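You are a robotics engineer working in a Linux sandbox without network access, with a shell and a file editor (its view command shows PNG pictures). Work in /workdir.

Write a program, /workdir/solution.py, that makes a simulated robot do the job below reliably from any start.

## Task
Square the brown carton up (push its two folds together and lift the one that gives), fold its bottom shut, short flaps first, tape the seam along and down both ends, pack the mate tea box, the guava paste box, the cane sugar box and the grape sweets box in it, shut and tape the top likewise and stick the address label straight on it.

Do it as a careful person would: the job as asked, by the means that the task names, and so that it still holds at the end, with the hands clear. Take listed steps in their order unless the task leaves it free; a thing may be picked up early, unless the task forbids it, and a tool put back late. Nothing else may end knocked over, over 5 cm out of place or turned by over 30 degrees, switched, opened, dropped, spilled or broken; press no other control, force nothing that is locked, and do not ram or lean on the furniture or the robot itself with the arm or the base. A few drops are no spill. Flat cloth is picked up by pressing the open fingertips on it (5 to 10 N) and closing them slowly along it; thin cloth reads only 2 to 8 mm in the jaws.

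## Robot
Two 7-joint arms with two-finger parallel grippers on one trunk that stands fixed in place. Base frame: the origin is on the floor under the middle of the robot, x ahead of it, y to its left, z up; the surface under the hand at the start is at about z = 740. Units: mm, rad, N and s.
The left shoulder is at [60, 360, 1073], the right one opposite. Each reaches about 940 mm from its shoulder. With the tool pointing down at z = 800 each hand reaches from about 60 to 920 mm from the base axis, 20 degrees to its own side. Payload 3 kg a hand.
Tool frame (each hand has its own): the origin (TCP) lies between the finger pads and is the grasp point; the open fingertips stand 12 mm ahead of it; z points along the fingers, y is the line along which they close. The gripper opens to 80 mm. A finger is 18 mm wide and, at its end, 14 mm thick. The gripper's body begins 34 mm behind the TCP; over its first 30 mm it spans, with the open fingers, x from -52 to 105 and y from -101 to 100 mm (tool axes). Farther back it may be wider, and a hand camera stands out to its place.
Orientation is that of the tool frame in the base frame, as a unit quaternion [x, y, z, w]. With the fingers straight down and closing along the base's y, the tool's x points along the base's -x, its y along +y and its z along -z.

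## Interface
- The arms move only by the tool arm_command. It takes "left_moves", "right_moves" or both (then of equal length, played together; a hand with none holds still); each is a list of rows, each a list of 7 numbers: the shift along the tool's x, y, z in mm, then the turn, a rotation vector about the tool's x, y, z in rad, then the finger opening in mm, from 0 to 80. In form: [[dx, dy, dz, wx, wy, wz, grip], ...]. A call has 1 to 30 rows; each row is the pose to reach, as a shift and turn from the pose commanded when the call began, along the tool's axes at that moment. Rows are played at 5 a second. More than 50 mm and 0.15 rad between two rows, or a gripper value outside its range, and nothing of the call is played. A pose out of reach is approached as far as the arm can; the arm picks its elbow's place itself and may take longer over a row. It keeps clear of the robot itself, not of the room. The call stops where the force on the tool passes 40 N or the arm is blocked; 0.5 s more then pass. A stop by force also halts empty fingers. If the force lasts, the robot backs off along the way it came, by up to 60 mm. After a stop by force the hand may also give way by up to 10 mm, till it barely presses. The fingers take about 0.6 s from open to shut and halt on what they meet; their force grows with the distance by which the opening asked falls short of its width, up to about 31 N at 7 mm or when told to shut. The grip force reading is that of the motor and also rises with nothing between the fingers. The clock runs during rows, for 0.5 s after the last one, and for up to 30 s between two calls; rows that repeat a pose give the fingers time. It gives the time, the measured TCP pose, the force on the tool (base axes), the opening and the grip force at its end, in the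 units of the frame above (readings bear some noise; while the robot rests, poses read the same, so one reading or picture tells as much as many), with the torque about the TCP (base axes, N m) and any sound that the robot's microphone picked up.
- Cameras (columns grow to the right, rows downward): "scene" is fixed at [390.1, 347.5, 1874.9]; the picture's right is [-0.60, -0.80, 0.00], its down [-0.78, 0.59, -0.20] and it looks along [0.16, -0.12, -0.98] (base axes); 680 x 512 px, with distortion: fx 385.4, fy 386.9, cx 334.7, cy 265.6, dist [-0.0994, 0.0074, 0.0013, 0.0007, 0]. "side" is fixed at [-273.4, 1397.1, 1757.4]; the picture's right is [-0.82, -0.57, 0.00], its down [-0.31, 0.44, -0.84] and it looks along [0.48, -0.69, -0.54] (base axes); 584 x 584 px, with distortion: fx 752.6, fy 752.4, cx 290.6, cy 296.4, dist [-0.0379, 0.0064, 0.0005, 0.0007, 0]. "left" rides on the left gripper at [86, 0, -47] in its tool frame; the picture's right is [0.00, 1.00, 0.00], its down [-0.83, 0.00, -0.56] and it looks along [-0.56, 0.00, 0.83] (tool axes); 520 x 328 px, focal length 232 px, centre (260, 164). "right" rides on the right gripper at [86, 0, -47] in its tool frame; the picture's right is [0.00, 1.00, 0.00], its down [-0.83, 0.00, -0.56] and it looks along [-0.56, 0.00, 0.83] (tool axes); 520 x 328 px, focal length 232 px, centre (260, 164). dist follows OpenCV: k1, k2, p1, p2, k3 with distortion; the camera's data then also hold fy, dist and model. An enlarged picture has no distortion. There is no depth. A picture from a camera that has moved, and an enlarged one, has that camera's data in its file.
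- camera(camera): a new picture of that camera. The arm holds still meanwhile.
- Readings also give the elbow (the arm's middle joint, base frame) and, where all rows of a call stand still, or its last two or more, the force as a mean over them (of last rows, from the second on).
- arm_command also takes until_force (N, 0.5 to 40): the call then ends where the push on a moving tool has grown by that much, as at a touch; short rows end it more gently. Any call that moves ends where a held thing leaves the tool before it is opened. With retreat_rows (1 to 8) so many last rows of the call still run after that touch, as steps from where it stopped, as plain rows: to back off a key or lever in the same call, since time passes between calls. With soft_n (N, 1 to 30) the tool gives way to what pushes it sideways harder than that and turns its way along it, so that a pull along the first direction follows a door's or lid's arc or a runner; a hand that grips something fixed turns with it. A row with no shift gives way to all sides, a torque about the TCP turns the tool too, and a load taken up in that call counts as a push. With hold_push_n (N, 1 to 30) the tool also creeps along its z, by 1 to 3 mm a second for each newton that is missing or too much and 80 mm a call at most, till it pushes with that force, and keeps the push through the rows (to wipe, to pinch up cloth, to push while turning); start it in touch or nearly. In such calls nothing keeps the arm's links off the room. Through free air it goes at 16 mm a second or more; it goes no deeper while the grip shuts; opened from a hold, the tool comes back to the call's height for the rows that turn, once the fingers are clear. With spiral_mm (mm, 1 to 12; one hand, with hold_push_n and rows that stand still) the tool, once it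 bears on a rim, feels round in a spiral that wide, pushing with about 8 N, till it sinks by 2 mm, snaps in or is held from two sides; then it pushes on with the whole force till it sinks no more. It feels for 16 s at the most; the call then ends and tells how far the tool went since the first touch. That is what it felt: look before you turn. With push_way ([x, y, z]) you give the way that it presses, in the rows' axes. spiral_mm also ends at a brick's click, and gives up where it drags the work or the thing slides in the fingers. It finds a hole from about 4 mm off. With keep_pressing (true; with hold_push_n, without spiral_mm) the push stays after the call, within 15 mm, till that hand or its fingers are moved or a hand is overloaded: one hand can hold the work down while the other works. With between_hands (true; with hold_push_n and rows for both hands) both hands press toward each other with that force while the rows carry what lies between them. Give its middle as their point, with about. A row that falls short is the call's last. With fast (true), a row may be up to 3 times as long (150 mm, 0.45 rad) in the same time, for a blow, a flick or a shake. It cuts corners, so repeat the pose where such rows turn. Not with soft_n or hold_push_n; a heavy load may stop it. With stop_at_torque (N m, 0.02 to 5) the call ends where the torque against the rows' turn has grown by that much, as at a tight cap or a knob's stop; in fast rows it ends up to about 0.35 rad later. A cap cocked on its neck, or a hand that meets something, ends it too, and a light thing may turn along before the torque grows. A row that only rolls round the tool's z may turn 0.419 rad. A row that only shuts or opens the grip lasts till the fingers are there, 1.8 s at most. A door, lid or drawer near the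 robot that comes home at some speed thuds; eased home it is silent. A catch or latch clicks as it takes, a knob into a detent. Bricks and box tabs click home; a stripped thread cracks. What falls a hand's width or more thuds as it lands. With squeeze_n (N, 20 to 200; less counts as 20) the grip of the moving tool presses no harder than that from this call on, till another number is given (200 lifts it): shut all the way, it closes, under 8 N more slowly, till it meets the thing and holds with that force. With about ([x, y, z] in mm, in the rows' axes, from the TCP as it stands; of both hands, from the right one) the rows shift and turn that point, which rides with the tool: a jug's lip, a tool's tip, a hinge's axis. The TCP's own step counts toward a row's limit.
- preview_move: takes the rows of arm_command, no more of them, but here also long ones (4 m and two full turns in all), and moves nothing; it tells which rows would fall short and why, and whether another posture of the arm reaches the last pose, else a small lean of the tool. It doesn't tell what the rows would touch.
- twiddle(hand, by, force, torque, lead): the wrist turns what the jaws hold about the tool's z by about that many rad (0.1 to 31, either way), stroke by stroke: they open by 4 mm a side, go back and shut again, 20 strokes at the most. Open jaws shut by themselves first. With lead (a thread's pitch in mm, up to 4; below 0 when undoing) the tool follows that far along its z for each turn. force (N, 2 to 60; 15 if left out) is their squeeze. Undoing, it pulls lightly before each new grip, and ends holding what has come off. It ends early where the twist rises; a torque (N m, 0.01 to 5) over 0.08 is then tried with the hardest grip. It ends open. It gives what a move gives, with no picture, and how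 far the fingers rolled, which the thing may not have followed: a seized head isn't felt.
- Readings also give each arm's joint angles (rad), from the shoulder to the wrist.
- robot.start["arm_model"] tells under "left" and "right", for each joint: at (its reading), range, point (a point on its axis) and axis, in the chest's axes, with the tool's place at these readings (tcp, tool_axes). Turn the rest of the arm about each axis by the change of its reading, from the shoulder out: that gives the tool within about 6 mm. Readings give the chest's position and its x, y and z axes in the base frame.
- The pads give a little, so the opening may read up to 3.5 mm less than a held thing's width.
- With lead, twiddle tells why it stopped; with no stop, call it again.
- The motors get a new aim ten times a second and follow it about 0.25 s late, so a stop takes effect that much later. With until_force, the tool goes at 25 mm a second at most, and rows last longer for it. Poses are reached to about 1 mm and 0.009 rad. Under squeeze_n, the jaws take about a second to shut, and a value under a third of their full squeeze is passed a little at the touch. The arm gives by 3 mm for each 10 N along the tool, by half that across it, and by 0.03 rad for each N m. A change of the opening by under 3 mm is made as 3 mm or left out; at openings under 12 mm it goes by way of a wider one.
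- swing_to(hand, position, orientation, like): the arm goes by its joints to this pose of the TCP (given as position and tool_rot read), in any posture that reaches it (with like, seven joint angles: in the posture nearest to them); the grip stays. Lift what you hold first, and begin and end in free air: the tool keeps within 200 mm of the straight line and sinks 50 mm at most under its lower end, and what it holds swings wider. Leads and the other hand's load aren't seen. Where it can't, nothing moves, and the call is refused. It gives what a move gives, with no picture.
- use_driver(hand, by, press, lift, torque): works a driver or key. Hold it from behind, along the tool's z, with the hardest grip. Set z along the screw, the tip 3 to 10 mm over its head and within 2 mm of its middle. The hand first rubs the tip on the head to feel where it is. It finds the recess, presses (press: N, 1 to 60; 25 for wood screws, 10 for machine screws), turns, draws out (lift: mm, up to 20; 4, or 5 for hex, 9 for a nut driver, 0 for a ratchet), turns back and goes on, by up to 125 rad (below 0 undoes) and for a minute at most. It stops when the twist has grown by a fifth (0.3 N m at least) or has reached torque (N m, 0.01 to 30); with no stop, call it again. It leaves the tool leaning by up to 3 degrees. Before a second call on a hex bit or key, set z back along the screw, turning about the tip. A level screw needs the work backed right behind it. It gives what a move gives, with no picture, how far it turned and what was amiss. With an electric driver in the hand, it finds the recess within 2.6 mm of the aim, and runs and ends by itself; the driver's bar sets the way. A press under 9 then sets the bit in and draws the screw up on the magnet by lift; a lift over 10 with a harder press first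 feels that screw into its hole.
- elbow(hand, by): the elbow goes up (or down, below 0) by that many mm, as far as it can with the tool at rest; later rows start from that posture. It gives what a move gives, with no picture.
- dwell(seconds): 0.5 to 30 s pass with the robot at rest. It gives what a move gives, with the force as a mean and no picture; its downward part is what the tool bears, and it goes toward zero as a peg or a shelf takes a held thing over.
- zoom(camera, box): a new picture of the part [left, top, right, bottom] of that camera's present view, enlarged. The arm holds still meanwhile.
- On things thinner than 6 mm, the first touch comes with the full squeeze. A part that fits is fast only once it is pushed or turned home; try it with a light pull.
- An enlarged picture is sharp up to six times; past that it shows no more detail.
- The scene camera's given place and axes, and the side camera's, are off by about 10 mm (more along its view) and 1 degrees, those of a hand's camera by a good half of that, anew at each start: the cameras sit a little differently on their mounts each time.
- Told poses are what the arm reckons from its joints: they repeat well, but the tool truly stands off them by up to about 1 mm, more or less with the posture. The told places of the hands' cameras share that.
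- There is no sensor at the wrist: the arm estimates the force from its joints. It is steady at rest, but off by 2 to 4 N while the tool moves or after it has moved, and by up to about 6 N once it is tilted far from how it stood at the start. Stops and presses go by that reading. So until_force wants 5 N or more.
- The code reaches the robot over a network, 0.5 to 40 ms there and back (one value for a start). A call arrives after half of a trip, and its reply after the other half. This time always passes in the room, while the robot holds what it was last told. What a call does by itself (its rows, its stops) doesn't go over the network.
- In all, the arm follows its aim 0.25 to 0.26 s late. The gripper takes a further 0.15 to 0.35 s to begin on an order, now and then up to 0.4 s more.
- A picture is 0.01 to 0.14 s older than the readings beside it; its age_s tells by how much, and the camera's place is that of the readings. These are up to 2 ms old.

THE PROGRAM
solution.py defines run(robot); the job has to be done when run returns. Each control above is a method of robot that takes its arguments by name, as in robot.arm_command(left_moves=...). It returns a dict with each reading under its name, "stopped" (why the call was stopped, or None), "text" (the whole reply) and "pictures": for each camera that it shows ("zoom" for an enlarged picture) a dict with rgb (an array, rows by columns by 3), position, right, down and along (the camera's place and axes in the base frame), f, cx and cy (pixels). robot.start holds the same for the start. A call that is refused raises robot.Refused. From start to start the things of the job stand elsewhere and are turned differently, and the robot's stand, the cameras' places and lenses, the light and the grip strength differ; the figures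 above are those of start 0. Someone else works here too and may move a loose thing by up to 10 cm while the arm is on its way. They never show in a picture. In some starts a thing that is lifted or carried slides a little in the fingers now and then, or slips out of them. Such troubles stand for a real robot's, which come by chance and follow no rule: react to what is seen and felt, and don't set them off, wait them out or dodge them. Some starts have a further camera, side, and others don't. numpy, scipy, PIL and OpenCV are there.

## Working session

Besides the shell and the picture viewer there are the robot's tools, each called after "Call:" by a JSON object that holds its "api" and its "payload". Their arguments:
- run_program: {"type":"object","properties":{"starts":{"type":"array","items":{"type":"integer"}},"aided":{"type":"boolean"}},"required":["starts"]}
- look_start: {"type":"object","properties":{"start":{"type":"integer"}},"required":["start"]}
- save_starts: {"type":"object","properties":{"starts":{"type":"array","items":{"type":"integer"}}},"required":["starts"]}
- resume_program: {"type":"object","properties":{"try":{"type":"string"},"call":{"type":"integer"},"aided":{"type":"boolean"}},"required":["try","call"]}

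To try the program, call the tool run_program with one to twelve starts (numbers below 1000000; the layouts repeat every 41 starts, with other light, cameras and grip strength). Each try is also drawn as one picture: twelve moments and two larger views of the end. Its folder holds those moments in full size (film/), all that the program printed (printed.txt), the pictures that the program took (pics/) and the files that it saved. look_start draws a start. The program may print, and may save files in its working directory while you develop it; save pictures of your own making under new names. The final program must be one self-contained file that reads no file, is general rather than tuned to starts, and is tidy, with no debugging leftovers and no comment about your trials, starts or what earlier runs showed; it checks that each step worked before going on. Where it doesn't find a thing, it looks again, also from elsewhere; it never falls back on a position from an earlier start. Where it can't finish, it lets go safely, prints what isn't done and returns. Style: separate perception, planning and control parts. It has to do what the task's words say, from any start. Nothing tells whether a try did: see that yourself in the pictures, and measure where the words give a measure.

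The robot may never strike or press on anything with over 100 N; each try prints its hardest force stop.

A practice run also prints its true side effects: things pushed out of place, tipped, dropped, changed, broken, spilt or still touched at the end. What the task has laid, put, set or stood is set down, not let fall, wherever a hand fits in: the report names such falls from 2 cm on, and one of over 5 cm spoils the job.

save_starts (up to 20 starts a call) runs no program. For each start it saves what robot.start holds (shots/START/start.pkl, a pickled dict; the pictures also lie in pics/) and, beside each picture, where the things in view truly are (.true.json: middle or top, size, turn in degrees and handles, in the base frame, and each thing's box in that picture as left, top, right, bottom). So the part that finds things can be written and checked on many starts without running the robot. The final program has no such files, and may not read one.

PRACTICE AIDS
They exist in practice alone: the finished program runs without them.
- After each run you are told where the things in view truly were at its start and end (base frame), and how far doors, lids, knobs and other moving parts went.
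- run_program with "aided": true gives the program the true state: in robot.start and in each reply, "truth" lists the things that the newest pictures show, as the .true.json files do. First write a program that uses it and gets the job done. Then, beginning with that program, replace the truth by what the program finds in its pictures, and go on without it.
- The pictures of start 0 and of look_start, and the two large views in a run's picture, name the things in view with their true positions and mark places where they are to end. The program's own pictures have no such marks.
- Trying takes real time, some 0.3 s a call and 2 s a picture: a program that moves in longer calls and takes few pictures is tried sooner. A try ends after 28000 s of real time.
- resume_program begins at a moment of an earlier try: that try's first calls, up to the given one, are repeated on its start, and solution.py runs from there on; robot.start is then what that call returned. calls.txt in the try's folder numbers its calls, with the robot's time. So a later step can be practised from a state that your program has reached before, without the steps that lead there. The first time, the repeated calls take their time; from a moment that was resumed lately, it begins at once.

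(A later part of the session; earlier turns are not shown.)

Call:
{"api": "run_program", "payload": {"starts": [31,165,166,167,168,169,171,173,174,176,177,178], "aided": true}}

```text
start 31: the program ran to its end; ended at 846 s after 512 calls; force stops 0; side effects: none; picture: runs/081_start31/film.png
truly, at the start (base frame, mm): brown carton middle [683.0, 110.0, 742.0], turned -93.0 degrees; mate tea box middle [605.0, 299.0, 759.0], turned 127.0 degrees; brown carton inside top [628.0, 113.0, 818.0], turned -93.0 degrees; guava paste box middle [648.0, 408.0, 757.0], turned 10.0 degrees; cane sugar box middle [795.0, 307.0, 755.0], turned -145.0 degrees; grape sweets box middle [876.0, 426.0, 756.0], turned -45.0 degrees; address label middle [685.0, -471.0, 815.0], turned -78.0 degrees; brown carton back bottom flap middle [577.0, -35.0, 751.0], turned to 0.0 degrees (shut 90.0, open 0.0); brown carton back wall middle [676.0, -40.0, 751.0], turned to 178.0 degrees (shut 90.0, open 0.0); brown carton front bottom flap middle [584.0, 115.0, 742.0], turned to 0.0 degrees (shut 90.0, open 0.0); brown carton back top flap middle [774.0, -44.0, 751.0], turned to 0.0 degrees (shut 90.0, open 0.0); brown carton left bottom flap middle [590.0, 150.0, 748.0], turned to 0.0 degrees (shut 90.0, open 0.0); brown carton left wall middle [685.0, 145.0, 748.0], turned to 2.0 degrees (shut 90.0, open 0.0); red tape gun middle [822.0, -234.0, 769.0], turned 6.0 degrees; brown carton front top flap middle [782.0, 105.0, 742.0], turned to 0.0 degrees (shut 90.0, open 0.0)
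truly, at the end (base frame, mm): brown carton middle [713.0, 24.0, 802.0], turned -89.0 degrees; mate tea box middle [626.0, -55.0, 766.0], turned -1.0 degrees; brown carton inside top [636.0, 23.0, 748.0], turned -89.0 degrees; guava paste box middle [623.0, 30.0, 762.0], turned 1.0 degrees; cane sugar box middle [624.0, 16.0, 793.0], turned 1.0 degrees; grape sweets box middle [623.0, 18.0, 825.0], turned -179.0 degrees; address label middle [603.0, 24.0, 865.0], turned 1.0 degrees
truly, parts that move: brown carton back bottom flap turns from 90 (shut) to 0 (open) degrees: 0 at the start, -2.5 to 90.4 on the way, 90 at the end; brown carton back wall turns from 90 (shut) to 0 (open) degrees: 178 at the start, 45 to 178 on the way, 92 at the end; brown carton front bottom flap turns from 90 (shut) to 0 (open) degrees: 0 at the start, 0 to 90.4 on the way, 90 at the end; brown carton back top flap turns from 90 (shut) to 0 (open) degrees: 0 at the start, -92.3 to 90.4 on the way, 90.4 at the end; brown carton left bottom flap turns from 90 (shut) to 0 (open) degrees: 0 at the start, 0 to 151.7 on the way, 89.7 at the end; brown carton left wall turns from 90 (shut) to 0 (open) degrees: 2 at the start, 2 to 135 on the way, 88 at the end; brown carton front top flap turns from 90 (shut) to 0 (open) degrees: 0 at the start, -91 to 90.4 on the way, 90.4 at the end; brown carton left top flap turns from 90 (shut) to 0 (open) degrees: 0 at the start, 0 to 154.3 on the way, 93.4 at the end
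Done.

start 165: the program ran to its end; ended at 905 s after 553 calls; force stops 0; side effects: none; picture: runs/081_start165/film.png
truly, at the start (base frame, mm): brown carton middle [675.0, 155.0, 742.0], turned -90.0 degrees; mate tea box middle [690.0, 358.0, 759.0], turned -88.0 degrees; brown carton inside top [620.0, 155.0, 818.0], turned -90.0 degrees; guava paste box middle [553.0, 328.0, 757.0], turned 98.0 degrees; cane sugar box middle [814.0, 371.0, 755.0], turned 86.0 degrees; grape sweets box middle [752.0, 499.0, 756.0], turned 83.0 degrees; address label middle [665.0, -370.0, 815.0], turned -90.0 degrees; brown carton back bottom flap middle [576.0, 5.0, 751.0], turned to 0.0 degrees (shut 90.0, open 0.0); brown carton back wall middle [675.0, 5.0, 751.0], turned to 178.0 degrees (shut 90.0, open 0.0); red tape gun middle [714.0, -218.0, 769.0], turned 5.0 degrees; brown carton left bottom flap middle [580.0, 190.0, 748.0], turned to 0.0 degrees (shut 90.0, open 0.0); brown carton back top flap middle [774.0, 5.0, 751.0], turned to 0.0 degrees (shut 90.0, open 0.0); brown carton front bottom flap middle [576.0, 155.0, 742.0], turned to 0.0 degrees (shut 90.0, open 0.0); table football ball middle [657.0, 554.0, 763.0], turned -176.0 degrees; label feeder middle [691.0, -370.0, 777.0], turned -90.0 degrees; small wooden dish middle [660.0, 560.0, 754.0], turned -90.0 degrees
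truly, at the end (base frame, mm): brown carton middle [669.0, 27.0, 802.0], turned -90.0 degrees; mate tea box middle [583.0, -54.0, 766.0], turned 178.0 degrees; brown carton inside top [592.0, 27.0, 748.0], turned -90.0 degrees; guava paste box middle [582.0, 34.0, 760.0], turned 2.0 degrees; cane sugar box middle [583.0, 23.0, 792.0], turned 1.0 degrees; grape sweets box middle [580.0, 23.0, 823.0], turned 0.0 degrees; address label middle [557.0, 27.0, 865.0], turned 1.0 degrees; table football ball middle [657.0, 554.0, 763.0], turned -176.0 degrees; small wooden dish middle [660.0, 560.0, 754.0], turned -90.0 degrees
truly, parts that move: brown carton back bottom flap turns from 90 (shut) to 0 (open) degrees: 0 at the start, -2.4 to 90.4 on the way, 90 at the end; brown carton back wall turns from 90 (shut) to 0 (open) degrees: 178 at the start, 45 to 178 on the way, 91 at the end; brown carton left bottom flap turns from 90 (shut) to 0 (open) degrees: 0 at the start, 0 to 149.6 on the way, 89.7 at the end; brown carton back top flap turns from 90 (shut) to 0 (open) degrees: 0 at the start, -91.8 to 90.5 on the way, 90.5 at the end; brown carton front bottom flap turns from 90 (shut) to 0 (open) degrees: 0 at the start, 0 to 90.4 on the way, 90 at the end; brown carton left wall turns from 90 (shut) to 0 (open) degrees: 2 at the start, 2 to 135 on the way, 89 at the end; brown carton left top flap turns from 90 (shut) to 0 (open) degrees: 0 at the start, 0 to 149.8 on the way, 93.2 at the end; brown carton front top flap turns from 90 (shut) to 0 (open) degrees: 0 at the start, -92.2 to 90.6 on the way, 90.5 at the end
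packing the mate tea box: stopped in row 3 (left hand): the held thing left the tool; the commanded pose is now the measured one
Done.

start 166: the program ran to its end; ended at 910 s after 559 calls; force stops 0; side effects: none; picture: runs/081_start166/film.png
truly, at the start (base frame, mm): brown carton middle [546.0, 51.0, 742.0], turned -70.0 degrees; mate tea box middle [521.0, 257.0, 759.0], turned 76.0 degrees; brown carton inside top [495.0, 32.0, 818.0], turned -70.0 degrees; guava paste box middle [468.0, 381.0, 757.0], turned 89.0 degrees; cane sugar box middle [662.0, 257.0, 755.0], turned 26.0 degrees; grape sweets box middle [792.0, 287.0, 756.0], turned 25.0 degrees; address label middle [656.0, -551.0, 815.0], turned -111.0 degrees; brown carton back wall middle [598.0, -90.0, 751.0], turned to 178.0 degrees (shut 90.0, open 0.0); brown carton right wall middle [610.0, -123.0, 744.0], turned to 2.0 degrees (shut 90.0, open 0.0); table football ball middle [609.0, 420.0, 763.0], turned -143.0 degrees; brown carton back top flap middle [691.0, -56.0, 751.0], turned to 0.0 degrees (shut 90.0, open 0.0); brown carton right top flap middle [699.0, -90.0, 744.0], turned to -0.0 degrees (shut 90.0, open 0.0); brown carton back bottom flap middle [505.0, -124.0, 751.0], turned to 0.0 degrees (shut 90.0, open 0.0); brown carton right bottom flap middle [521.0, -156.0, 744.0], turned to -0.0 degrees (shut 90.0, open 0.0); small wooden dish middle [609.0, 427.0, 754.0], turned -57.0 degrees; red tape gun middle [672.0, -363.0, 769.0], turned 14.0 degrees
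truly, at the end (base frame, mm): brown carton middle [651.0, 2.0, 802.0], turned -92.0 degrees; mate tea box middle [559.0, -70.0, 766.0], turned -7.0 degrees; brown carton inside top [574.0, 5.0, 748.0], turned -92.0 degrees; guava paste box middle [561.0, 17.0, 762.0], turned -3.0 degrees; cane sugar box middle [563.0, 5.0, 794.0], turned 178.0 degrees; grape sweets box middle [562.0, 5.0, 825.0], turned 178.0 degrees; address label middle [544.0, 15.0, 865.0], turned -2.0 degrees; label feeder middle [680.0, -560.0, 777.0], turned -111.0 degrees; table football ball middle [609.0, 420.0, 763.0], turned -143.0 degrees; small wooden dish middle [609.0, 427.0, 754.0], turned -57.0 degrees
truly, parts that move: brown carton back wall turns from 90 (shut) to 0 (open) degrees: 178 at the start, 45 to 178 on the way, 90.4 at the end; brown carton right wall turns from 90 (shut) to 0 (open) degrees: 2 at the start, 2 to 135 on the way, 89.6 at the end; brown carton back top flap turns from 90 (shut) to 0 (open) degrees: 0 at the start, -94.1 to 90.6 on the way, 90.5 at the end; brown carton right top flap turns from 90 (shut) to 0 (open) degrees: -0 at the start, -0 to 153 on the way, 93.4 at the end; brown carton back bottom flap turns from 90 (shut) to 0 (open) degrees: 0 at the start, -2.3 to 90.5 on the way, 90 at the end; brown carton right bottom flap turns from 90 (shut) to 0 (open) degrees: -0 at the start, -0 to 153.1 on the way, 89.7 at the end; brown carton left top flap turns from 90 (shut) to 0 (open) degrees: 0 at the start, 0 to 151.3 on the way, 92.9 at the end; brown carton left wall turns from 90 (shut) to 0 (open) degrees: 2 at the start, 2 to 135 on the way, 89.6 at the end
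packing the cane sugar box: stopped in row 6 (left hand): the held thing left the tool; the commanded pose is now the measured one
Done.

start 167: the program ran to its end; ended at 850 s after 527 calls; force stops 0; side effects: none; picture: runs/081_start167/film.png
truly, at the start (base frame, mm): brown carton middle [623.0, 125.0, 742.0], turned -91.0 degrees; mate tea box middle [657.0, 341.0, 759.0], turned 7.0 degrees; brown carton inside top [568.0, 126.0, 818.0], turned -91.0 degrees; guava paste box middle [612.0, 459.0, 757.0], turned -173.0 degrees; cane sugar box middle [794.0, 331.0, 755.0], turned 49.0 degrees; grape sweets box middle [805.0, 454.0, 756.0], turned -8.0 degrees; address label middle [677.0, -382.0, 815.0], turned -114.0 degrees; red tape gun middle [752.0, -191.0, 769.0], turned 5.0 degrees; brown carton left bottom flap middle [529.0, 162.0, 748.0], turned to 0.0 degrees (shut 90.0, open 0.0); brown carton back top flap middle [718.0, -27.0, 751.0], turned to 0.0 degrees (shut 90.0, open 0.0); brown carton back wall middle [619.0, -25.0, 751.0], turned to 178.0 degrees (shut 90.0, open 0.0); brown carton front bottom flap middle [524.0, 127.0, 742.0], turned to 0.0 degrees (shut 90.0, open 0.0); brown carton left wall middle [624.0, 160.0, 748.0], turned to 2.0 degrees (shut 90.0, open 0.0); brown carton back bottom flap middle [521.0, -23.0, 751.0], turned to 0.0 degrees (shut 90.0, open 0.0); table football ball middle [618.0, 560.0, 763.0], turned 153.0 degrees; label feeder middle [701.0, -393.0, 777.0], turned -114.0 degrees
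truly, at the end (base frame, mm): brown carton middle [665.0, 23.0, 802.0], turned -89.0 degrees; mate tea box middle [576.0, -55.0, 766.0], turned 174.0 degrees; brown carton inside top [589.0, 21.0, 748.0], turned -89.0 degrees; guava paste box middle [577.0, 29.0, 762.0], turned 2.0 degrees; cane sugar box middle [576.0, 19.0, 794.0], turned -178.0 degrees; grape sweets box middle [578.0, 18.0, 825.0], turned -178.0 degrees; address label middle [559.0, 26.0, 865.0], turned 1.0 degrees; table football ball middle [618.0, 560.0, 763.0], turned 153.0 degrees; small wooden dish middle [624.0, 563.0, 754.0], turned -121.0 degrees
truly, parts that move: brown carton left bottom flap turns from 90 (shut) to 0 (open) degrees: 0 at the start, 0 to 151.9 on the way, 89.7 at the end; brown carton back top flap turns from 90 (shut) to 0 (open) degrees: 0 at the start, -92.3 to 90.5 on the way, 90.5 at the end; brown carton back wall turns from 90 (shut) to 0 (open) degrees: 178 at the start, 45 to 178 on the way, 89.9 at the end; brown carton front bottom flap turns from 90 (shut) to 0 (open) degrees: 0 at the start, -0.3 to 90.5 on the way, 90 at the end; brown carton left wall turns from 90 (shut) to 0 (open) degrees: 2 at the start, 2 to 135 on the way, 90.1 at the end; brown carton back bottom flap turns from 90 (shut) to 0 (open) degrees: 0 at the start, -2.4 to 90.4 on the way, 90 at the end; brown carton left top flap turns from 90 (shut) to 0 (open) degrees: 0 at the start, 0 to 153.1 on the way, 92.6 at the end; brown carton front top flap turns from 90 (shut) to 0 (open) degrees: 0 at the start, -91.4 to 90.4 on the way, 90.3 at the end
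Done.

start 168: the program ran to its end; ended at 906 s after 563 calls; force stops 0; side effects: none; picture: runs/081_start168/film.png
truly, at the start (base frame, mm): brown carton middle [626.0, 170.0, 742.0], turned -87.0 degrees; mate tea box middle [495.0, 360.0, 759.0], turned 10.0 degrees; brown carton inside top [571.0, 166.0, 818.0], turned -87.0 degrees; guava paste box middle [566.0, 451.0, 757.0], turned -7.0 degrees; cane sugar box middle [639.0, 339.0, 755.0], turned -170.0 degrees; grape sweets box middle [743.0, 408.0, 756.0], turned 95.0 degrees; address label middle [509.0, -388.0, 815.0], turned -101.0 degrees; brown carton back bottom flap middle [536.0, 14.0, 751.0], turned to 0.0 degrees (shut 90.0, open 0.0); brown carton back wall middle [635.0, 20.0, 751.0], turned to 178.0 degrees (shut 90.0, open 0.0); table football ball middle [592.0, 541.0, 763.0], turned 164.0 degrees; brown carton front bottom flap middle [527.0, 164.0, 742.0], turned to 0.0 degrees (shut 90.0, open 0.0); small wooden dish middle [597.0, 546.0, 754.0], turned -110.0 degrees; red tape gun middle [678.0, -198.0, 769.0], turned 12.0 degrees; brown carton left bottom flap middle [529.0, 199.0, 748.0], turned to 0.0 degrees (shut 90.0, open 0.0); brown carton back top flap middle [733.0, 26.0, 751.0], turned to 0.0 degrees (shut 90.0, open 0.0); brown carton left wall middle [624.0, 205.0, 748.0], turned to 2.0 degrees (shut 90.0, open 0.0)
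truly, at the end (base frame, mm): brown carton middle [651.0, 22.0, 802.0], turned -89.0 degrees; mate tea box middle [568.0, -58.0, 766.0], turned 178.0 degrees; brown carton inside top [575.0, 20.0, 748.0], turned -89.0 degrees; guava paste box middle [565.0, 26.0, 762.0], turned -178.0 degrees; cane sugar box middle [565.0, 15.0, 794.0], turned 2.0 degrees; grape sweets box middle [561.0, 15.0, 825.0], turned 2.0 degrees; address label middle [543.0, 23.0, 865.0], turned 1.0 degrees; table football ball middle [592.0, 541.0, 763.0], turned 164.0 degrees; label feeder middle [535.0, -394.0, 777.0], turned -101.0 degrees; small wooden dish middle [597.0, 546.0, 754.0], turned -110.0 degrees
truly, parts that move: brown carton back bottom flap turns from 90 (shut) to 0 (open) degrees: 0 at the start, -2.4 to 90.3 on the way, 90 at the end; brown carton back wall turns from 90 (shut) to 0 (open) degrees: 178 at the start, 45 to 178 on the way, 92.6 at the end; brown carton front bottom flap turns from 90 (shut) to 0 (open) degrees: 0 at the start, 0 to 90.4 on the way, 90 at the end; brown carton left bottom flap turns from 90 (shut) to 0 (open) degrees: 0 at the start, 0 to 148.4 on the way, 89.7 at the end; brown carton back top flap turns from 90 (shut) to 0 (open) degrees: 0 at the start, -92.2 to 90.4 on the way, 90.3 at the end; brown carton left wall turns from 90 (shut) to 0 (open) degrees: 2 at the start, 2 to 135 on the way, 87.4 at the end; brown carton left top flap turns from 90 (shut) to 0 (open) degrees: 0 at the start, 0 to 153.1 on the way, 92.6 at the end; brown carton front top flap turns from 90 (shut) to 0 (open) degrees: 0 at the start, -91.6 to 90.3 on the way, 90.3 at the end
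packing the mate tea box: stopped in row 3 (left hand): the held thing left the tool; the commanded pose is now the measured one
Done.

start 169: the program ran to its end; ended at 838 s after 514 calls; force stops 0; side effects: none; picture: runs/081_start169/film.png
truly, at the start (base frame, mm): brown carton middle [675.0, 55.0, 742.0], turned -90.0 degrees; mate tea box middle [595.0, 250.0, 759.0], turned 3.0 degrees; brown carton inside top [620.0, 55.0, 818.0], turned -90.0 degrees; guava paste box middle [595.0, 350.0, 757.0], turned -4.0 degrees; cane sugar box middle [718.0, 318.0, 755.0], turned -161.0 degrees; grape sweets box middle [764.0, 437.0, 756.0], turned -107.0 degrees; address label middle [665.0, -470.0, 815.0], turned -90.0 degrees; brown carton back bottom flap middle [576.0, -95.0, 751.0], turned to 0.0 degrees (shut 90.0, open 0.0); brown carton back wall middle [675.0, -95.0, 751.0], turned to 178.0 degrees (shut 90.0, open 0.0); brown carton front bottom flap middle [576.0, 55.0, 742.0], turned to 0.0 degrees (shut 90.0, open 0.0); brown carton back top flap middle [774.0, -95.0, 751.0], turned to 0.0 degrees (shut 90.0, open 0.0); brown carton left bottom flap middle [580.0, 90.0, 748.0], turned to 0.0 degrees (shut 90.0, open 0.0); brown carton left wall middle [675.0, 90.0, 748.0], turned to 2.0 degrees (shut 90.0, open 0.0); table football ball middle [657.0, 454.0, 763.0], turned -176.0 degrees; red tape gun middle [713.0, -318.0, 769.0], turned 5.0 degrees; small wooden dish middle [660.0, 460.0, 754.0], turned -90.0 degrees
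truly, at the end (base frame, mm): brown carton middle [668.0, -13.0, 802.0], turned -93.0 degrees; mate tea box middle [576.0, -86.0, 766.0], turned -9.0 degrees; brown carton inside top [591.0, -8.0, 748.0], turned -93.0 degrees; guava paste box middle [580.0, 0.0, 760.0], turned -2.0 degrees; cane sugar box middle [579.0, -10.0, 792.0], turned -3.0 degrees; grape sweets box middle [575.0, -10.0, 823.0], turned 177.0 degrees; address label middle [560.0, 1.0, 865.0], turned -3.0 degrees; table football ball middle [657.0, 454.0, 763.0], turned -176.0 degrees; label feeder middle [691.0, -470.0, 777.0], turned -90.0 degrees
truly, parts that move: brown carton back bottom flap turns from 90 (shut) to 0 (open) degrees: 0 at the start, -2.4 to 90.3 on the way, 90 at the end; brown carton back wall turns from 90 (shut) to 0 (open) degrees: 178 at the start, 45 to 178 on the way, 91.2 at the end; brown carton front bottom flap turns from 90 (shut) to 0 (open) degrees: 0 at the start, 0 to 90.4 on the way, 90 at the end; brown carton back top flap turns from 90 (shut) to 0 (open) degrees: 0 at the start, -90.3 to 90.4 on the way, 90.4 at the end; brown carton left bottom flap turns from 90 (shut) to 0 (open) degrees: 0 at the start, 0 to 149.7 on the way, 89.7 at the end; brown carton left wall turns from 90 (shut) to 0 (open) degrees: 2 at the start, 2 to 135 on the way, 88.8 at the end; brown carton right wall turns from 90 (shut) to 0 (open) degrees: 2 at the start, 2 to 135 on the way, 88.8 at the end; brown carton right bottom flap turns from 90 (shut) to 0 (open) degrees: -0 at the start, -0 to 152.4 on the way, 89.7 at the end
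Done.

start 171: the program ran to its end; ended at 860 s after 527 calls; force stops 1, the hardest at 40 N; side effects: none; picture: runs/081_start171/film.png
truly, at the start (base frame, mm): brown carton middle [630.0, -12.0, 742.0], turned -97.0 degrees; mate tea box middle [542.0, 169.0, 759.0], turned 5.0 degrees; brown carton inside top [575.0, -6.0, 818.0], turned -97.0 degrees; guava paste box middle [536.0, 276.0, 757.0], turned 3.0 degrees; cane sugar box middle [726.0, 164.0, 755.0], turned 163.0 degrees; grape sweets box middle [679.0, 282.0, 756.0], turned 137.0 degrees; address label middle [679.0, -529.0, 815.0], turned -102.0 degrees; brown carton back bottom flap middle [514.0, -150.0, 751.0], turned to 0.0 degrees (shut 90.0, open 0.0); brown carton back wall middle [612.0, -161.0, 751.0], turned to 178.0 degrees (shut 90.0, open 0.0); brown carton right bottom flap middle [514.0, -185.0, 744.0], turned to -0.0 degrees (shut 90.0, open 0.0); brown carton right wall middle [608.0, -196.0, 744.0], turned to 2.0 degrees (shut 90.0, open 0.0); red tape gun middle [602.0, -353.0, 769.0], turned 6.0 degrees; brown carton back top flap middle [710.0, -173.0, 751.0], turned to 0.0 degrees (shut 90.0, open 0.0); brown carton right top flap middle [702.0, -207.0, 744.0], turned to -0.0 degrees (shut 90.0, open 0.0); table football ball middle [507.0, 415.0, 763.0], turned -175.0 degrees; brown carton front bottom flap middle [531.0, -1.0, 742.0], turned to 0.0 degrees (shut 90.0, open 0.0)
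truly, at the end (base frame, mm): brown carton middle [633.0, -90.0, 802.0], turned -101.0 degrees; mate tea box middle [531.0, -152.0, 766.0], turned 166.0 degrees; brown carton inside top [557.0, -76.0, 748.0], turned -101.0 degrees; guava paste box middle [545.0, -66.0, 762.0], turned 169.0 degrees; cane sugar box middle [542.0, -76.0, 794.0], turned 169.0 degrees; grape sweets box middle [548.0, -77.0, 825.0], turned 169.0 degrees; address label middle [526.0, -66.0, 865.0], turned -11.0 degrees; table football ball middle [507.0, 415.0, 763.0], turned -175.0 degrees; small wooden dish middle [511.0, 421.0, 754.0], turned -89.0 degrees; label feeder middle [704.0, -534.0, 777.0], turned -102.0 degrees
truly, parts that move: brown carton back bottom flap turns from 90 (shut) to 0 (open) degrees: 0 at the start, -2.2 to 90.3 on the way, 90 at the end; brown carton back wall turns from 90 (shut) to 0 (open) degrees: 178 at the start, 45 to 178 on the way, 90.2 at the end; brown carton right bottom flap turns from 90 (shut) to 0 (open) degrees: -0 at the start, -0 to 152.4 on the way, 89.7 at the end; brown carton right wall turns from 90 (shut) to 0 (open) degrees: 2 at the start, 2 to 135 on the way, 89.8 at the end; brown carton back top flap turns from 90 (shut) to 0 (open) degrees: 0 at the start, -92.5 to 90.5 on the way, 90.5 at the end; brown carton right top flap turns from 90 (shut) to 0 (open) degrees: -0 at the start, -0 to 151.3 on the way, 92.2 at the end; brown carton front bottom flap turns from 90 (shut) to 0 (open) degrees: 0 at the start, 0 to 90.5 on the way, 90 at the end; brown carton left bottom flap turns from 90 (shut) to 0 (open) degrees: 0 at the start, 0 to 149.7 on the way, 89.7 at the end
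Done.

start 173: the program ran to its end; ended at 821 s after 543 calls; force stops 0; side effects: parcel label is still touched; picture: runs/081_start173/film.png
truly, at the start (base frame, mm): brown carton middle [575.0, 105.0, 742.0], turned -90.0 degrees; mate tea box middle [468.0, 261.0, 759.0], turned -172.0 degrees; brown carton inside top [520.0, 105.0, 818.0], turned -90.0 degrees; guava paste box middle [450.0, 471.0, 757.0], turned -98.0 degrees; cane sugar box middle [708.0, 291.0, 755.0], turned -167.0 degrees; grape sweets box middle [644.0, 445.0, 756.0], turned -87.0 degrees; address label middle [565.0, -420.0, 815.0], turned -90.0 degrees; red tape gun middle [614.0, -268.0, 769.0], turned 5.0 degrees; brown carton right wall middle [575.0, -80.0, 744.0], turned to 2.0 degrees (shut 90.0, open 0.0); brown carton back wall middle [575.0, -45.0, 751.0], turned to 178.0 degrees (shut 90.0, open 0.0); brown carton right top flap middle [670.0, -80.0, 744.0], turned to -0.0 degrees (shut 90.0, open 0.0); brown carton back top flap middle [674.0, -45.0, 751.0], turned to 0.0 degrees (shut 90.0, open 0.0); brown carton right bottom flap middle [480.0, -80.0, 744.0], turned to -0.0 degrees (shut 90.0, open 0.0); brown carton back bottom flap middle [476.0, -45.0, 751.0], turned to 0.0 degrees (shut 90.0, open 0.0); brown carton left bottom flap middle [480.0, 140.0, 748.0], turned to 0.0 degrees (shut 90.0, open 0.0); label feeder middle [591.0, -420.0, 777.0], turned -90.0 degrees
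truly, at the end (base frame, mm): brown carton middle [651.0, 7.0, 802.0], turned -91.0 degrees; mate tea box middle [560.0, -67.0, 766.0], turned 174.0 degrees; brown carton inside top [575.0, 9.0, 748.0], turned -91.0 degrees; guava paste box middle [564.0, 19.0, 762.0], turned -1.0 degrees; cane sugar box middle [562.0, 8.0, 794.0], turned -1.0 degrees; grape sweets box middle [561.0, 8.0, 825.0], turned 179.0 degrees; address label middle [546.0, -420.0, 1129.0], turned -90.0 degrees; small wooden dish middle [560.0, 510.0, 754.0], turned -90.0 degrees; label feeder middle [591.0, -420.0, 777.0], turned -90.0 degrees; red tape gun middle [613.0, -274.0, 769.0], turned 4.0 degrees
truly, parts that move: brown carton right wall turns from 90 (shut) to 0 (open) degrees: 2 at the start, 2 to 135 on the way, 91.2 at the end; brown carton back wall turns from 90 (shut) to 0 (open) degrees: 178 at the start, 45 to 178 on the way, 88.8 at the end; brown carton right top flap turns from 90 (shut) to 0 (open) degrees: -0 at the start, -0 to 151.7 on the way, 91.9 at the end; brown carton back top flap turns from 90 (shut) to 0 (open) degrees: 0 at the start, -93.5 to 90.5 on the way, 90.5 at the end; brown carton right bottom flap turns from 90 (shut) to 0 (open) degrees: -0 at the start, -0 to 150.5 on the way, 89.7 at the end; brown carton back bottom flap turns from 90 (shut) to 0 (open) degrees: 0 at the start, -2.4 to 90.4 on the way, 90 at the end; brown carton left bottom flap turns from 90 (shut) to 0 (open) degrees: 0 at the start, 0 to 152.2 on the way, 89.7 at the end; brown carton left wall turns from 90 (shut) to 0 (open) degrees: 2 at the start, 2 to 135 on the way, 91.2 at the end
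sticking the label on: the right arm finds no way to its work
sticking the label on: the right arm finds no way to its work
sticking the label on: the right arm finds no way to its work
sticking the label on: the right arm finds no way to its work
sticking the label on: the right arm finds no way to its work
sticking the label on: the right arm finds no way to its work

start 174: the program ran to its end; ended at 1015 s after 645 calls; force stops 0; side effects: none; picture: runs/081_start174/film.png
truly, at the start (base frame, mm): brown carton middle [572.0, 29.0, 742.0], turned -82.0 degrees; mate tea box middle [632.0, 242.0, 759.0], turned -116.0 degrees; brown carton inside top [517.0, 22.0, 818.0], turned -82.0 degrees; guava paste box middle [509.0, 293.0, 757.0], turned 37.0 degrees; cane sugar box middle [764.0, 200.0, 755.0], turned 34.0 degrees; grape sweets box middle [814.0, 341.0, 756.0], turned 86.0 degrees; address label middle [609.0, -553.0, 815.0], turned -66.0 degrees; table football ball middle [562.0, 406.0, 763.0], turned -160.0 degrees; small wooden dish middle [563.0, 412.0, 754.0], turned -74.0 degrees; brown carton back bottom flap middle [494.0, -133.0, 751.0], turned to 0.0 degrees (shut 90.0, open 0.0); brown carton back wall middle [592.0, -119.0, 751.0], turned to 178.0 degrees (shut 90.0, open 0.0); brown carton left wall middle [567.0, 64.0, 748.0], turned to 2.0 degrees (shut 90.0, open 0.0); brown carton left bottom flap middle [473.0, 51.0, 748.0], turned to 0.0 degrees (shut 90.0, open 0.0); brown carton left top flap middle [661.0, 77.0, 748.0], turned to 0.0 degrees (shut 90.0, open 0.0); brown carton back top flap middle [690.0, -106.0, 751.0], turned to 0.0 degrees (shut 90.0, open 0.0); brown carton front bottom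 flap middle [474.0, 16.0, 742.0], turned to 0.0 degrees (shut 90.0, open 0.0)
truly, at the end (base frame, mm): brown carton middle [650.0, -18.0, 802.0], turned -92.0 degrees; mate tea box middle [555.0, -89.0, 766.0], turned -10.0 degrees; brown carton inside top [573.0, -15.0, 748.0], turned -92.0 degrees; guava paste box middle [565.0, -5.0, 762.0], turned -2.0 degrees; cane sugar box middle [562.0, -16.0, 794.0], turned 178.0 degrees; grape sweets box middle [562.0, -16.0, 825.0], turned -2.0 degrees; address label middle [543.0, -7.0, 865.0], turned -3.0 degrees; label feeder middle [633.0, -542.0, 777.0], turned -66.0 degrees; table football ball middle [562.0, 406.0, 763.0], turned -160.0 degrees; small wooden dish middle [563.0, 412.0, 754.0], turned -74.0 degrees
truly, parts that move: brown carton back bottom flap turns from 90 (shut) to 0 (open) degrees: 0 at the start, -2.3 to 90.4 on the way, 90 at the end; brown carton back wall turns from 90 (shut) to 0 (open) degrees: 178 at the start, 45 to 178 on the way, 89 at the end; brown carton left wall turns from 90 (shut) to 0 (open) degrees: 2 at the start, 2 to 135 on the way, 91 at the end; brown carton left bottom flap turns from 90 (shut) to 0 (open) degrees: 0 at the start, 0 to 152.3 on the way, 89.7 at the end; brown carton left top flap turns from 90 (shut) to 0 (open) degrees: 0 at the start, 0 to 152.4 on the way, 92.2 at the end; brown carton back top flap turns from 90 (shut) to 0 (open) degrees: 0 at the start, -92.1 to 90.4 on the way, 90.4 at the end; brown carton front bottom flap turns from 90 (shut) to 0 (open) degrees: 0 at the start, -1.4 to 90.5 on the way, 90 at the end; brown carton right wall turns from 90 (shut) to 0 (open) degrees: 2 at the start, 2 to 135 on the way, 91 at the end
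taping the bottom: the gun seems to have been moved
packing the cane sugar box: stopped in row 5 (left hand): the held thing left the tool; the commanded pose is now the measured one
taping the top: the gun seems to have been moved
taping the top: the gun seems to have been moved
Done.

start 176: the program ran to its end; ended at 890 s after 556 calls; force stops 0; side effects: none; picture: runs/081_start176/film.png
truly, at the start (base frame, mm): brown carton middle [606.0, 114.0, 742.0], turned -90.0 degrees; mate tea box middle [629.0, 448.0, 759.0], turned 88.0 degrees; brown carton inside top [552.0, 114.0, 818.0], turned -90.0 degrees; guava paste box middle [498.0, 339.0, 757.0], turned 66.0 degrees; cane sugar box middle [654.0, 320.0, 755.0], turned -96.0 degrees; grape sweets box middle [770.0, 393.0, 756.0], turned 54.0 degrees; address label middle [523.0, -398.0, 815.0], turned -109.0 degrees; brown carton back bottom flap middle [508.0, -36.0, 751.0], turned to 0.0 degrees (shut 90.0, open 0.0); brown carton back wall middle [607.0, -36.0, 751.0], turned to 178.0 degrees (shut 90.0, open 0.0); table football ball middle [479.0, 519.0, 763.0], turned 179.0 degrees; small wooden dish middle [483.0, 524.0, 754.0], turned -95.0 degrees; brown carton front bottom flap middle [507.0, 114.0, 742.0], turned to 0.0 degrees (shut 90.0, open 0.0); brown carton left bottom flap middle [511.0, 149.0, 748.0], turned to 0.0 degrees (shut 90.0, open 0.0); brown carton back top flap middle [706.0, -35.0, 751.0], turned to 0.0 degrees (shut 90.0, open 0.0); brown carton left wall middle [606.0, 149.0, 748.0], turned to 2.0 degrees (shut 90.0, open 0.0); red tape gun middle [667.0, -220.0, 769.0], turned -8.0 degrees
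truly, at the end (base frame, mm): brown carton middle [654.0, 8.0, 802.0], turned -91.0 degrees; mate tea box middle [565.0, -70.0, 766.0], turned -4.0 degrees; brown carton inside top [577.0, 9.0, 748.0], turned -91.0 degrees; guava paste box middle [566.0, 18.0, 762.0], turned -1.0 degrees; cane sugar box middle [566.0, 7.0, 794.0], turned 179.0 degrees; grape sweets box middle [564.0, 7.0, 825.0], turned 180.0 degrees; address label middle [547.0, 15.0, 865.0], turned -1.0 degrees; table football ball middle [479.0, 519.0, 763.0], turned 179.0 degrees; small wooden dish middle [483.0, 524.0, 754.0], turned -95.0 degrees; label feeder middle [547.0, -407.0, 777.0], turned -109.0 degrees
truly, parts that move: brown carton back bottom flap turns from 90 (shut) to 0 (open) degrees: 0 at the start, -2.4 to 90.5 on the way, 90 at the end; brown carton back wall turns from 90 (shut) to 0 (open) degrees: 178 at the start, 45 to 178 on the way, 90.1 at the end; brown carton front bottom flap turns from 90 (shut) to 0 (open) degrees: 0 at the start, 0 to 90.5 on the way, 90 at the end; brown carton left bottom flap turns from 90 (shut) to 0 (open) degrees: 0 at the start, 0 to 148.7 on the way, 89.7 at the end; brown carton back top flap turns from 90 (shut) to 0 (open) degrees: 0 at the start, -92.4 to 90.6 on the way, 90.5 at the end; brown carton left wall turns from 90 (shut) to 0 (open) degrees: 2 at the start, 2 to 135 on the way, 89.9 at the end; brown carton left top flap turns from 90 (shut) to 0 (open) degrees: 0 at the start, 0 to 149.9 on the way, 93.2 at the end; brown carton front top flap turns from 90 (shut) to 0 (open) degrees: 0 at the start, -91.5 to 90.4 on the way, 90.4 at the end
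packing the mate tea box: the mate tea box seems to have been moved
Done.

start 177: the program ran to its end; ended at 872 s after 521 calls; force stops 1, the hardest at 40 N; side effects: none; picture: runs/081_start177/film.png
truly, at the start (base frame, mm): brown carton middle [534.0, 14.0, 742.0], turned -69.0 degrees; mate tea box middle [472.0, 246.0, 759.0], turned 4.0 degrees; brown carton inside top [483.0, -6.0, 818.0], turned -69.0 degrees; guava paste box middle [484.0, 345.0, 757.0], turned 171.0 degrees; cane sugar box middle [695.0, 238.0, 755.0], turned 118.0 degrees; grape sweets box middle [594.0, 227.0, 756.0], turned -66.0 degrees; address label middle [658.0, -493.0, 815.0], turned -118.0 degrees; red tape gun middle [661.0, -323.0, 769.0], turned 8.0 degrees; brown carton back wall middle [588.0, -126.0, 751.0], turned to 178.0 degrees (shut 90.0, open 0.0); brown carton back top flap middle [680.0, -91.0, 751.0], turned to 0.0 degrees (shut 90.0, open 0.0); brown carton back bottom flap middle [495.0, -161.0, 751.0], turned to 0.0 degrees (shut 90.0, open 0.0); brown carton left top flap middle [610.0, 81.0, 748.0], turned to 0.0 degrees (shut 90.0, open 0.0); label feeder middle [680.0, -505.0, 777.0], turned -118.0 degrees; brown carton front top flap middle [626.0, 49.0, 742.0], turned to 0.0 degrees (shut 90.0, open 0.0); brown carton front bottom flap middle [442.0, -21.0, 742.0], turned to 0.0 degrees (shut 90.0, open 0.0); brown carton left wall middle [522.0, 47.0, 748.0], turned to 2.0 degrees (shut 90.0, open 0.0)
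truly, at the end (base frame, mm): brown carton middle [652.0, -7.0, 802.0], turned -92.0 degrees; mate tea box middle [561.0, -84.0, 766.0], turned 175.0 degrees; brown carton inside top [575.0, -4.0, 748.0], turned -92.0 degrees; guava paste box middle [564.0, 3.0, 762.0], turned 178.0 degrees; cane sugar box middle [562.0, -7.0, 794.0], turned -2.0 degrees; grape sweets box middle [560.0, -8.0, 825.0], turned 178.0 degrees; address label middle [543.0, 0.0, 865.0], turned -3.0 degrees; table football ball middle [491.0, 480.0, 763.0], turned -155.0 degrees; small wooden dish middle [492.0, 486.0, 754.0], turned -69.0 degrees; label feeder middle [680.0, -505.0, 777.0], turned -118.0 degrees
truly, parts that move: brown carton back wall turns from 90 (shut) to 0 (open) degrees: 178 at the start, 45 to 178 on the way, 91.3 at the end; brown carton back top flap turns from 90 (shut) to 0 (open) degrees: 0 at the start, -92 to 90.6 on the way, 90.5 at the end; brown carton back bottom flap turns from 90 (shut) to 0 (open) degrees: 0 at the start, -2.5 to 90.4 on the way, 90 at the end; brown carton left top flap turns from 90 (shut) to 0 (open) degrees: 0 at the start, 0 to 153.6 on the way, 92.9 at the end; brown carton front top flap turns from 90 (shut) to 0 (open) degrees: 0 at the start, -91.8 to 90.4 on the way, 90.4 at the end; brown carton front bottom flap turns from 90 (shut) to 0 (open) degrees: 0 at the start, 0 to 90.5 on the way, 90 at the end; brown carton left wall turns from 90 (shut) to 0 (open) degrees: 2 at the start, 2 to 135 on the way, 88.7 at the end; brown carton right bottom flap turns from 90 (shut) to 0 (open) degrees: -0 at the start, -0 to 150.5 on the way, 89.9 at the end
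Done.

start 178: the program ran to its end; ended at 867 s after 535 calls; force stops 0; side effects: none; picture: runs/081_start178/film.png
truly, at the start (base frame, mm): brown carton middle [675.0, 155.0, 742.0], turned -90.0 degrees; mate tea box middle [597.0, 326.0, 759.0], turned -20.0 degrees; brown carton inside top [620.0, 155.0, 818.0], turned -90.0 degrees; guava paste box middle [595.0, 450.0, 757.0], turned -4.0 degrees; cane sugar box middle [730.0, 350.0, 755.0], turned -2.0 degrees; grape sweets box middle [772.0, 460.0, 756.0], turned 99.0 degrees; address label middle [665.0, -370.0, 815.0], turned -90.0 degrees; brown carton back wall middle [675.0, 5.0, 751.0], turned to 178.0 degrees (shut 90.0, open 0.0); brown carton right wall middle [675.0, -30.0, 744.0], turned to 2.0 degrees (shut 90.0, open 0.0); brown carton back bottom flap middle [576.0, 5.0, 751.0], turned to 0.0 degrees (shut 90.0, open 0.0); brown carton right bottom flap middle [580.0, -30.0, 744.0], turned to -0.0 degrees (shut 90.0, open 0.0); brown carton back top flap middle [774.0, 5.0, 751.0], turned to 0.0 degrees (shut 90.0, open 0.0); brown carton right top flap middle [770.0, -30.0, 744.0], turned to -0.0 degrees (shut 90.0, open 0.0); table football ball middle [657.0, 554.0, 763.0], turned -176.0 degrees; red tape gun middle [714.0, -218.0, 769.0], turned 5.0 degrees; small wooden dish middle [660.0, 560.0, 754.0], turned -90.0 degrees
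truly, at the end (base frame, mm): brown carton middle [668.0, 27.0, 802.0], turned -89.0 degrees; mate tea box middle [580.0, -54.0, 766.0], turned -4.0 degrees; brown carton inside top [591.0, 26.0, 748.0], turned -89.0 degrees; guava paste box middle [580.0, 32.0, 760.0], turned 2.0 degrees; cane sugar box middle [577.0, 22.0, 792.0], turned 1.0 degrees; grape sweets box middle [578.0, 22.0, 823.0], turned 1.0 degrees; address label middle [559.0, 29.0, 865.0], turned 0.0 degrees; table football ball middle [657.0, 554.0, 763.0], turned -176.0 degrees; small wooden dish middle [660.0, 560.0, 754.0], turned -90.0 degrees
truly, parts that move: brown carton back wall turns from 90 (shut) to 0 (open) degrees: 178 at the start, 45 to 178 on the way, 91.6 at the end; brown carton right wall turns from 90 (shut) to 0 (open) degrees: 2 at the start, 2 to 135 on the way, 88.4 at the end; brown carton back bottom flap turns from 90 (shut) to 0 (open) degrees: 0 at the start, -2.4 to 90.3 on the way, 90 at the end; brown carton right bottom flap turns from 90 (shut) to 0 (open) degrees: -0 at the start, -0 to 150.6 on the way, 89.7 at the end; brown carton back top flap turns from 90 (shut) to 0 (open) degrees: 0 at the start, -93.1 to 90.4 on the way, 90.4 at the end; brown carton right top flap turns from 90 (shut) to 0 (open) degrees: -0 at the start, -0.3 to 151.9 on the way, 91.9 at the end; brown carton left bottom flap turns from 90 (shut) to 0 (open) degrees: 0 at the start, 0 to 149.2 on the way, 89.7 at the end; brown carton front bottom flap turns from 90 (shut) to 0 (open) degrees: 0 at the start, 0 to 90.4 on the way, 90 at the end
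Done.
```

```bash
cd /workdir; awk '/^== 16/{f=1} f' runs/081_start173/log.txt | cut -c1-170 | head -48; grep -n -B8 -A3 "SETBACK the gun" runs/081_start174/log.txt | cut -c1-170 | grep -vE "cam |travel"
```

```text
== 16 sticking the label on (after call 462)
   locate white [474.7 -90.2  54. ] score 0.00 sup 0.00/0 mate tea box err[-85.3 -23.2] -30.0
   find_label_on -> None
#464 751s look_from/travel R[ 536 -521 1131] F[0.  0.5 0.2] w80 q[ 0.1 -0.2 -0.4  2.1 -0.2  1.2 -1.8] | C[651   7 802] y-91 t90 w91 bb=90 bt=90 fb=90 ft=90 lb=90 lt=94 rb
#465 cam right
   locate white [ 565.2 -421.4   -0. ] score 0.92 sup 1.00/381 address label err[ 0.2 -1.4] -0.0
#467 755s park/travel L[ 440  570 1130] F[ 0.8 -0.8  0.8] w80 q[-0.7 -0.4  0.2  2.3  0.1  1.2 -2.1] | C[651   7 802] y-91 t90 w91 bb=90 bt=90 fb=90 ft=90 lb=90 lt=94 rb=9
   sync right [-1.4  0.5  1. ] 0.7
#469 761s peel_label/travel R[ 481 -422  968] F[-0.8 -2.2  1.2] w30 q[ 0.6 -0.2 -1.   2.6 -2.3 -0.1 -2.8] | C[651   7 802] y-91 t90 w91 bb=90 bt=90 fb=90 ft=90 lb=90 lt=9
#470 762s peel_label/travel R[ 481 -421  868] F[-0.4 -1.1  1.4] w30 q[ 1.4 -0.5 -1.8  2.6 -2.6  0.3 -2.8] | C[651   7 802] y-91 t90 w91 bb=90 bt=90 fb=90 ft=90 lb=90 lt=9
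#471 cam right
   locate white [ 564.6 -420.6   -0.1] score 0.00 sup 0.73/554 address label err[-0.4 -0.6] -0.1
#472 763s label/peel_label R[ 503 -421  840] F[ 0.  -1.1  1.7] w30 | C[651   7 802] y-91 t90 w91 bb=90 bt=90 fb=90 ft=90 lb=90 lt=94 rb=90 rt=92 
#473 766s label/peel_label R[ 524 -421  844] F[-0.8 -1.  -0.7] w30 | C[651   7 802] y-91 t90 w91 bb=90 bt=90 fb=90 ft=90 lb=90 lt=94 rb=90 rt=92 
#474 768s peel_label/grip R[ 524 -421  844] F[-1.7 -1.1 -0.9] w0 | C[651   7 802] y-91 t90 w91 bb=90 bt=90 fb=90 ft=90 lb=90 lt=94 rb=90 rt=92 
#475 772s label/peel_label R[ 514 -421  979] F[-0.2 -1.4 -1.6] w0 | C[651   7 802] y-91 t90 w91 bb=90 bt=90 fb=90 ft=90 lb=90 lt=94 rb=90 rt=92 
#476 cam right
   locate white [ 570.  -426.6    9.3] score 0.00 sup 0.12/88 label feeder err[-21.   -6.6] 9.3
#477 774s travel/rise R[ 513 -421 1079] F[ 0.1 -1.3 -0.8] w0 | C[651   7 802] y-91 t90 w91 bb=90 bt=90 fb=90 ft=90 lb=90 lt=94 rb=90 rt=92 
#477 REFUSED swing_to it found no way there; nothing moved
#477 REFUSED swing_to it found no way there; nothing moved
#477 REFUSED swing_to it found no way there; nothing moved
#477 REFUSED swing_to it found no way there; nothing moved
   SETBACK the right arm finds no way to its work
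#478 776s _run_module_as_main/stand_back L[ 440  571 1171] F[ 0.3  0.6 -1. ] w80 | C[651   7 802] y-91 t90 w91 bb=90 bt=90 fb=90 ft=90 lb=90 lt=94 rb=90 rt=92 
#479 778s _run_module_as_main/stand_back R[ 513 -422 1119] F[ 0.7 -0.6 -1.3] w0 | C[651   7 802] y-91 t90 w91 bb=90 bt=90 fb=90 ft=90 lb=90 lt=94 rb=90 rt=92 
#480 779s stand_back/rise R[ 513 -421 1129] F[ 0.4 -0.9  0. ] w0 | C[651   7 802] y-91 t90 w91 bb=90 bt=90 fb=90 ft=90 lb=90 lt=94 rb=90 rt=92  right hand out of reach, a
#482 782s look_from/travel L[ 554  199 1131] F[-0.5  0.2 -2.4] w80 q[-0.5 -0.2  0.8  2.   0.1  1.2 -1.3] | C[651   7 802] y-91 t90 w91 bb=90 bt=90 fb=90 ft=90 lb=90 lt=94
#483 cam left
   carton [575.1  10.6  -1.2] skew -0.4 [89.3 88.9 89.8 90.1] sup 0.83/436 moved [0.4 0.9 0. ] err[0.9 1.5 0.3] -0.2 | C[651   7 802] y-91 t90 w91 bb=90 bt=90 fb=90 ft=90
== 16 sticking the label on (after call 483)
   locate white [475.1 -89.4   0. ] score 0.00 sup 0.00/0 mate tea box err[-84.9 -22.4] 6.0
   find_label_on -> None
#484 783s travel/rise R[ 514 -421 1133] F[ 0.3 -0.7 -0.5] w0 | C[651   7 802] y-91 t90 w91 bb=90 bt=90 fb=90 ft=90 lb=90 lt=94 rb=90 rt=92  right hand out of reach, appro
#484 REFUSED swing_to it found no way there; nothing moved
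#485 785s travel/swing L[ 520  501 1131] F[-1.7 -2.4  0.3] w80 q[-0.7 -0.3  0.4  2.2  0.   1.2 -1.9] | C[651   7 802] y-91 t90 w91 bb=90 bt=90 fb=90 ft=90 lb=90 lt=94 rb=
#485 REFUSED swing_to it found no way there; nothing moved
#485 REFUSED swing_to it found no way there; nothing moved
#485 REFUSED swing_to it found no way there; nothing moved
#485 REFUSED swing_to it found no way there; nothing moved
   SETBACK the right arm finds no way to its work
#486 786s _run_module_as_main/stand_back L[ 520  500 1171] F[ 0.4 -1.1 -1.4] w80 | C[651   7 802] y-91 t90 w91 bb=90 bt=90 fb=90 ft=90 lb=90 lt=94 rb=90 rt=92 
#487 787s _run_module_as_main/stand_back R[ 513 -421 1138] F[-0.8 -1.2 -1.2] w0 | C[651   7 802] y-91 t90 w91 bb=90 bt=90 fb=90 ft=90 lb=90 lt=94 rb=90 rt=92  right hand 
#489 790s look_from/travel L[ 554  201 1131] F[-1.6  0.7  0.8] w80 q[-0.5 -0.2  0.8  2.   0.1  1.2 -1.3] | C[651   7 802] y-91 t90 w91 bb=90 bt=90 fb=90 ft=90 lb=90 lt=94
#490 cam left
   carton [574.6  11.7  -1.5] skew -0.4 [90.9 88.4 89.8 90.2] sup 0.75/370 moved [-0.5  1.  -0.2] err[0.4 2.2 0.3] -0.5 | C[651   7 802] y-91 t90 w91 bb=90 bt=90 fb=90 ft
== 16 sticking the label on (after call 490)
   locate white [474.6 -88.3   0. ] score 0.00 sup 0.00/0 mate tea box err[-85.4 -21.3] 6.0
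130-   locate red [ 601.3 -374.    -5.1] score 0.81 sup 0.92/137 red tape gun err[3.3 1. ] -0.1
134-   locate red [ 591.6 -371.4   -5.3] score 0.00 sup 0.47/167 red tape gun err[-6.4  3.6] -0.3
135-#118 168s withdraw_gun/release_carton L[ 582   65 1015] F[-1.3  0.2  2.1] w72 | C[501   6 876] y-95 t90 w91 bb=53 fb=53 lb=92 rb=92 
138:   SETBACK the gun seems to have been moved
139-#122 174s _run_module_as_main/stand_back L[ 439  570 1170] F[-0.9 -0.2  0.5] w72 | C[501   6 876] y-95 t90 w91 bb=53 fb=53 lb=92 rb=92 
140-#123 175s _run_module_as_main/stand_back R[ 661 -370  855] F[-0.9 -0.6 -0.4] w50 | C[501   6 876] y-95 t90 w91 bb=53 fb=53 lb=92 rb=92 
141-#124 177s stand_back/rise R[ 660 -370 1142] F[-0.1 -2.  -0.6] w50 | C[501   6 876] y-95 t90 w91 bb=53 fb=53 lb=92 rb=92 
--
521-   locate red [ 600.  -379.1   -5.1] score 0.81 sup 0.94/139 red tape gun err[0.  0.9] -0.1
525-   locate red [ 593.2 -376.9   -5.3] score 0.00 sup 0.47/167 red tape gun err[-6.8  3.1] -0.3
526-#482 728s withdraw_gun/release_carton L[576  53 940] F[-0.6  0.5 -0.2] w72 | C[650 -14 802] y-93 t90 w91 bb=90 bt=52 fb=90 ft=52 lb=90 lt=92 rb=90 rt=91 
529:   SETBACK the gun seems to have been moved
530-#486 736s _run_module_as_main/stand_back L[ 440  569 1171] F[-0.6 -0.5 -1.1] w72 | C[650 -14 802] y-93 t90 w91 bb=90 bt=52 fb=90 ft=52 lb=90 lt=92 rb=90 rt=91 
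531-#487 738s _run_module_as_main/stand_back R[ 660 -375  855] F[ 1.  -1.1  0.3] w50 | C[650 -14 802] y-93 t90 w91 bb=90 bt=52 fb=90 ft=52 lb=90 lt=92 rb=90 rt=91 
532-#488 740s stand_back/rise R[ 659 -375 1143] F[-1.  -0.6  0.2] w50 | C[650 -14 802] y-93 t90 w91 bb=90 bt=52 fb=90 ft=52 lb=90 lt=92 rb=90 rt=91 
--
549-   locate red [ 605.5 -379.6   -5.4] score 0.81 sup 0.87/130 red tape gun err[5.5 0.4] -0.4
553-   locate red [ 595.9 -377.2   -5.3] score 0.00 sup 0.49/174 red tape gun err[-4.1  2.8] -0.3
554-#509 764s withdraw_gun/release_carton L[577  54 940] F[-0.8  0.3  0.5] w72 | C[650 -14 802] y-93 t90 w91 bb=90 bt=53 fb=90 ft=53 lb=90 lt=92 rb=90 rt=91 
557:   SETBACK the gun seems to have been moved
558-#513 771s _run_module_as_main/stand_back L[ 440  569 1172] F[ 0.6  1.2 -0.8] w72 | C[650 -14 802] y-93 t90 w91 bb=90 bt=53 fb=90 ft=53 lb=90 lt=92 rb=90 rt=91 
559-   sync left [ 0.  -1.2  1.7] 0.3
560-#514 772s _run_module_as_main/stand_back R[ 665 -376  855] F[ 0.3 -0.9  0.1] w50 | C[650 -14 802] y-93 t90 w91 bb=90 bt=53 fb=90 ft=53 lb=90 lt=92 rb=90 rt=91 
```

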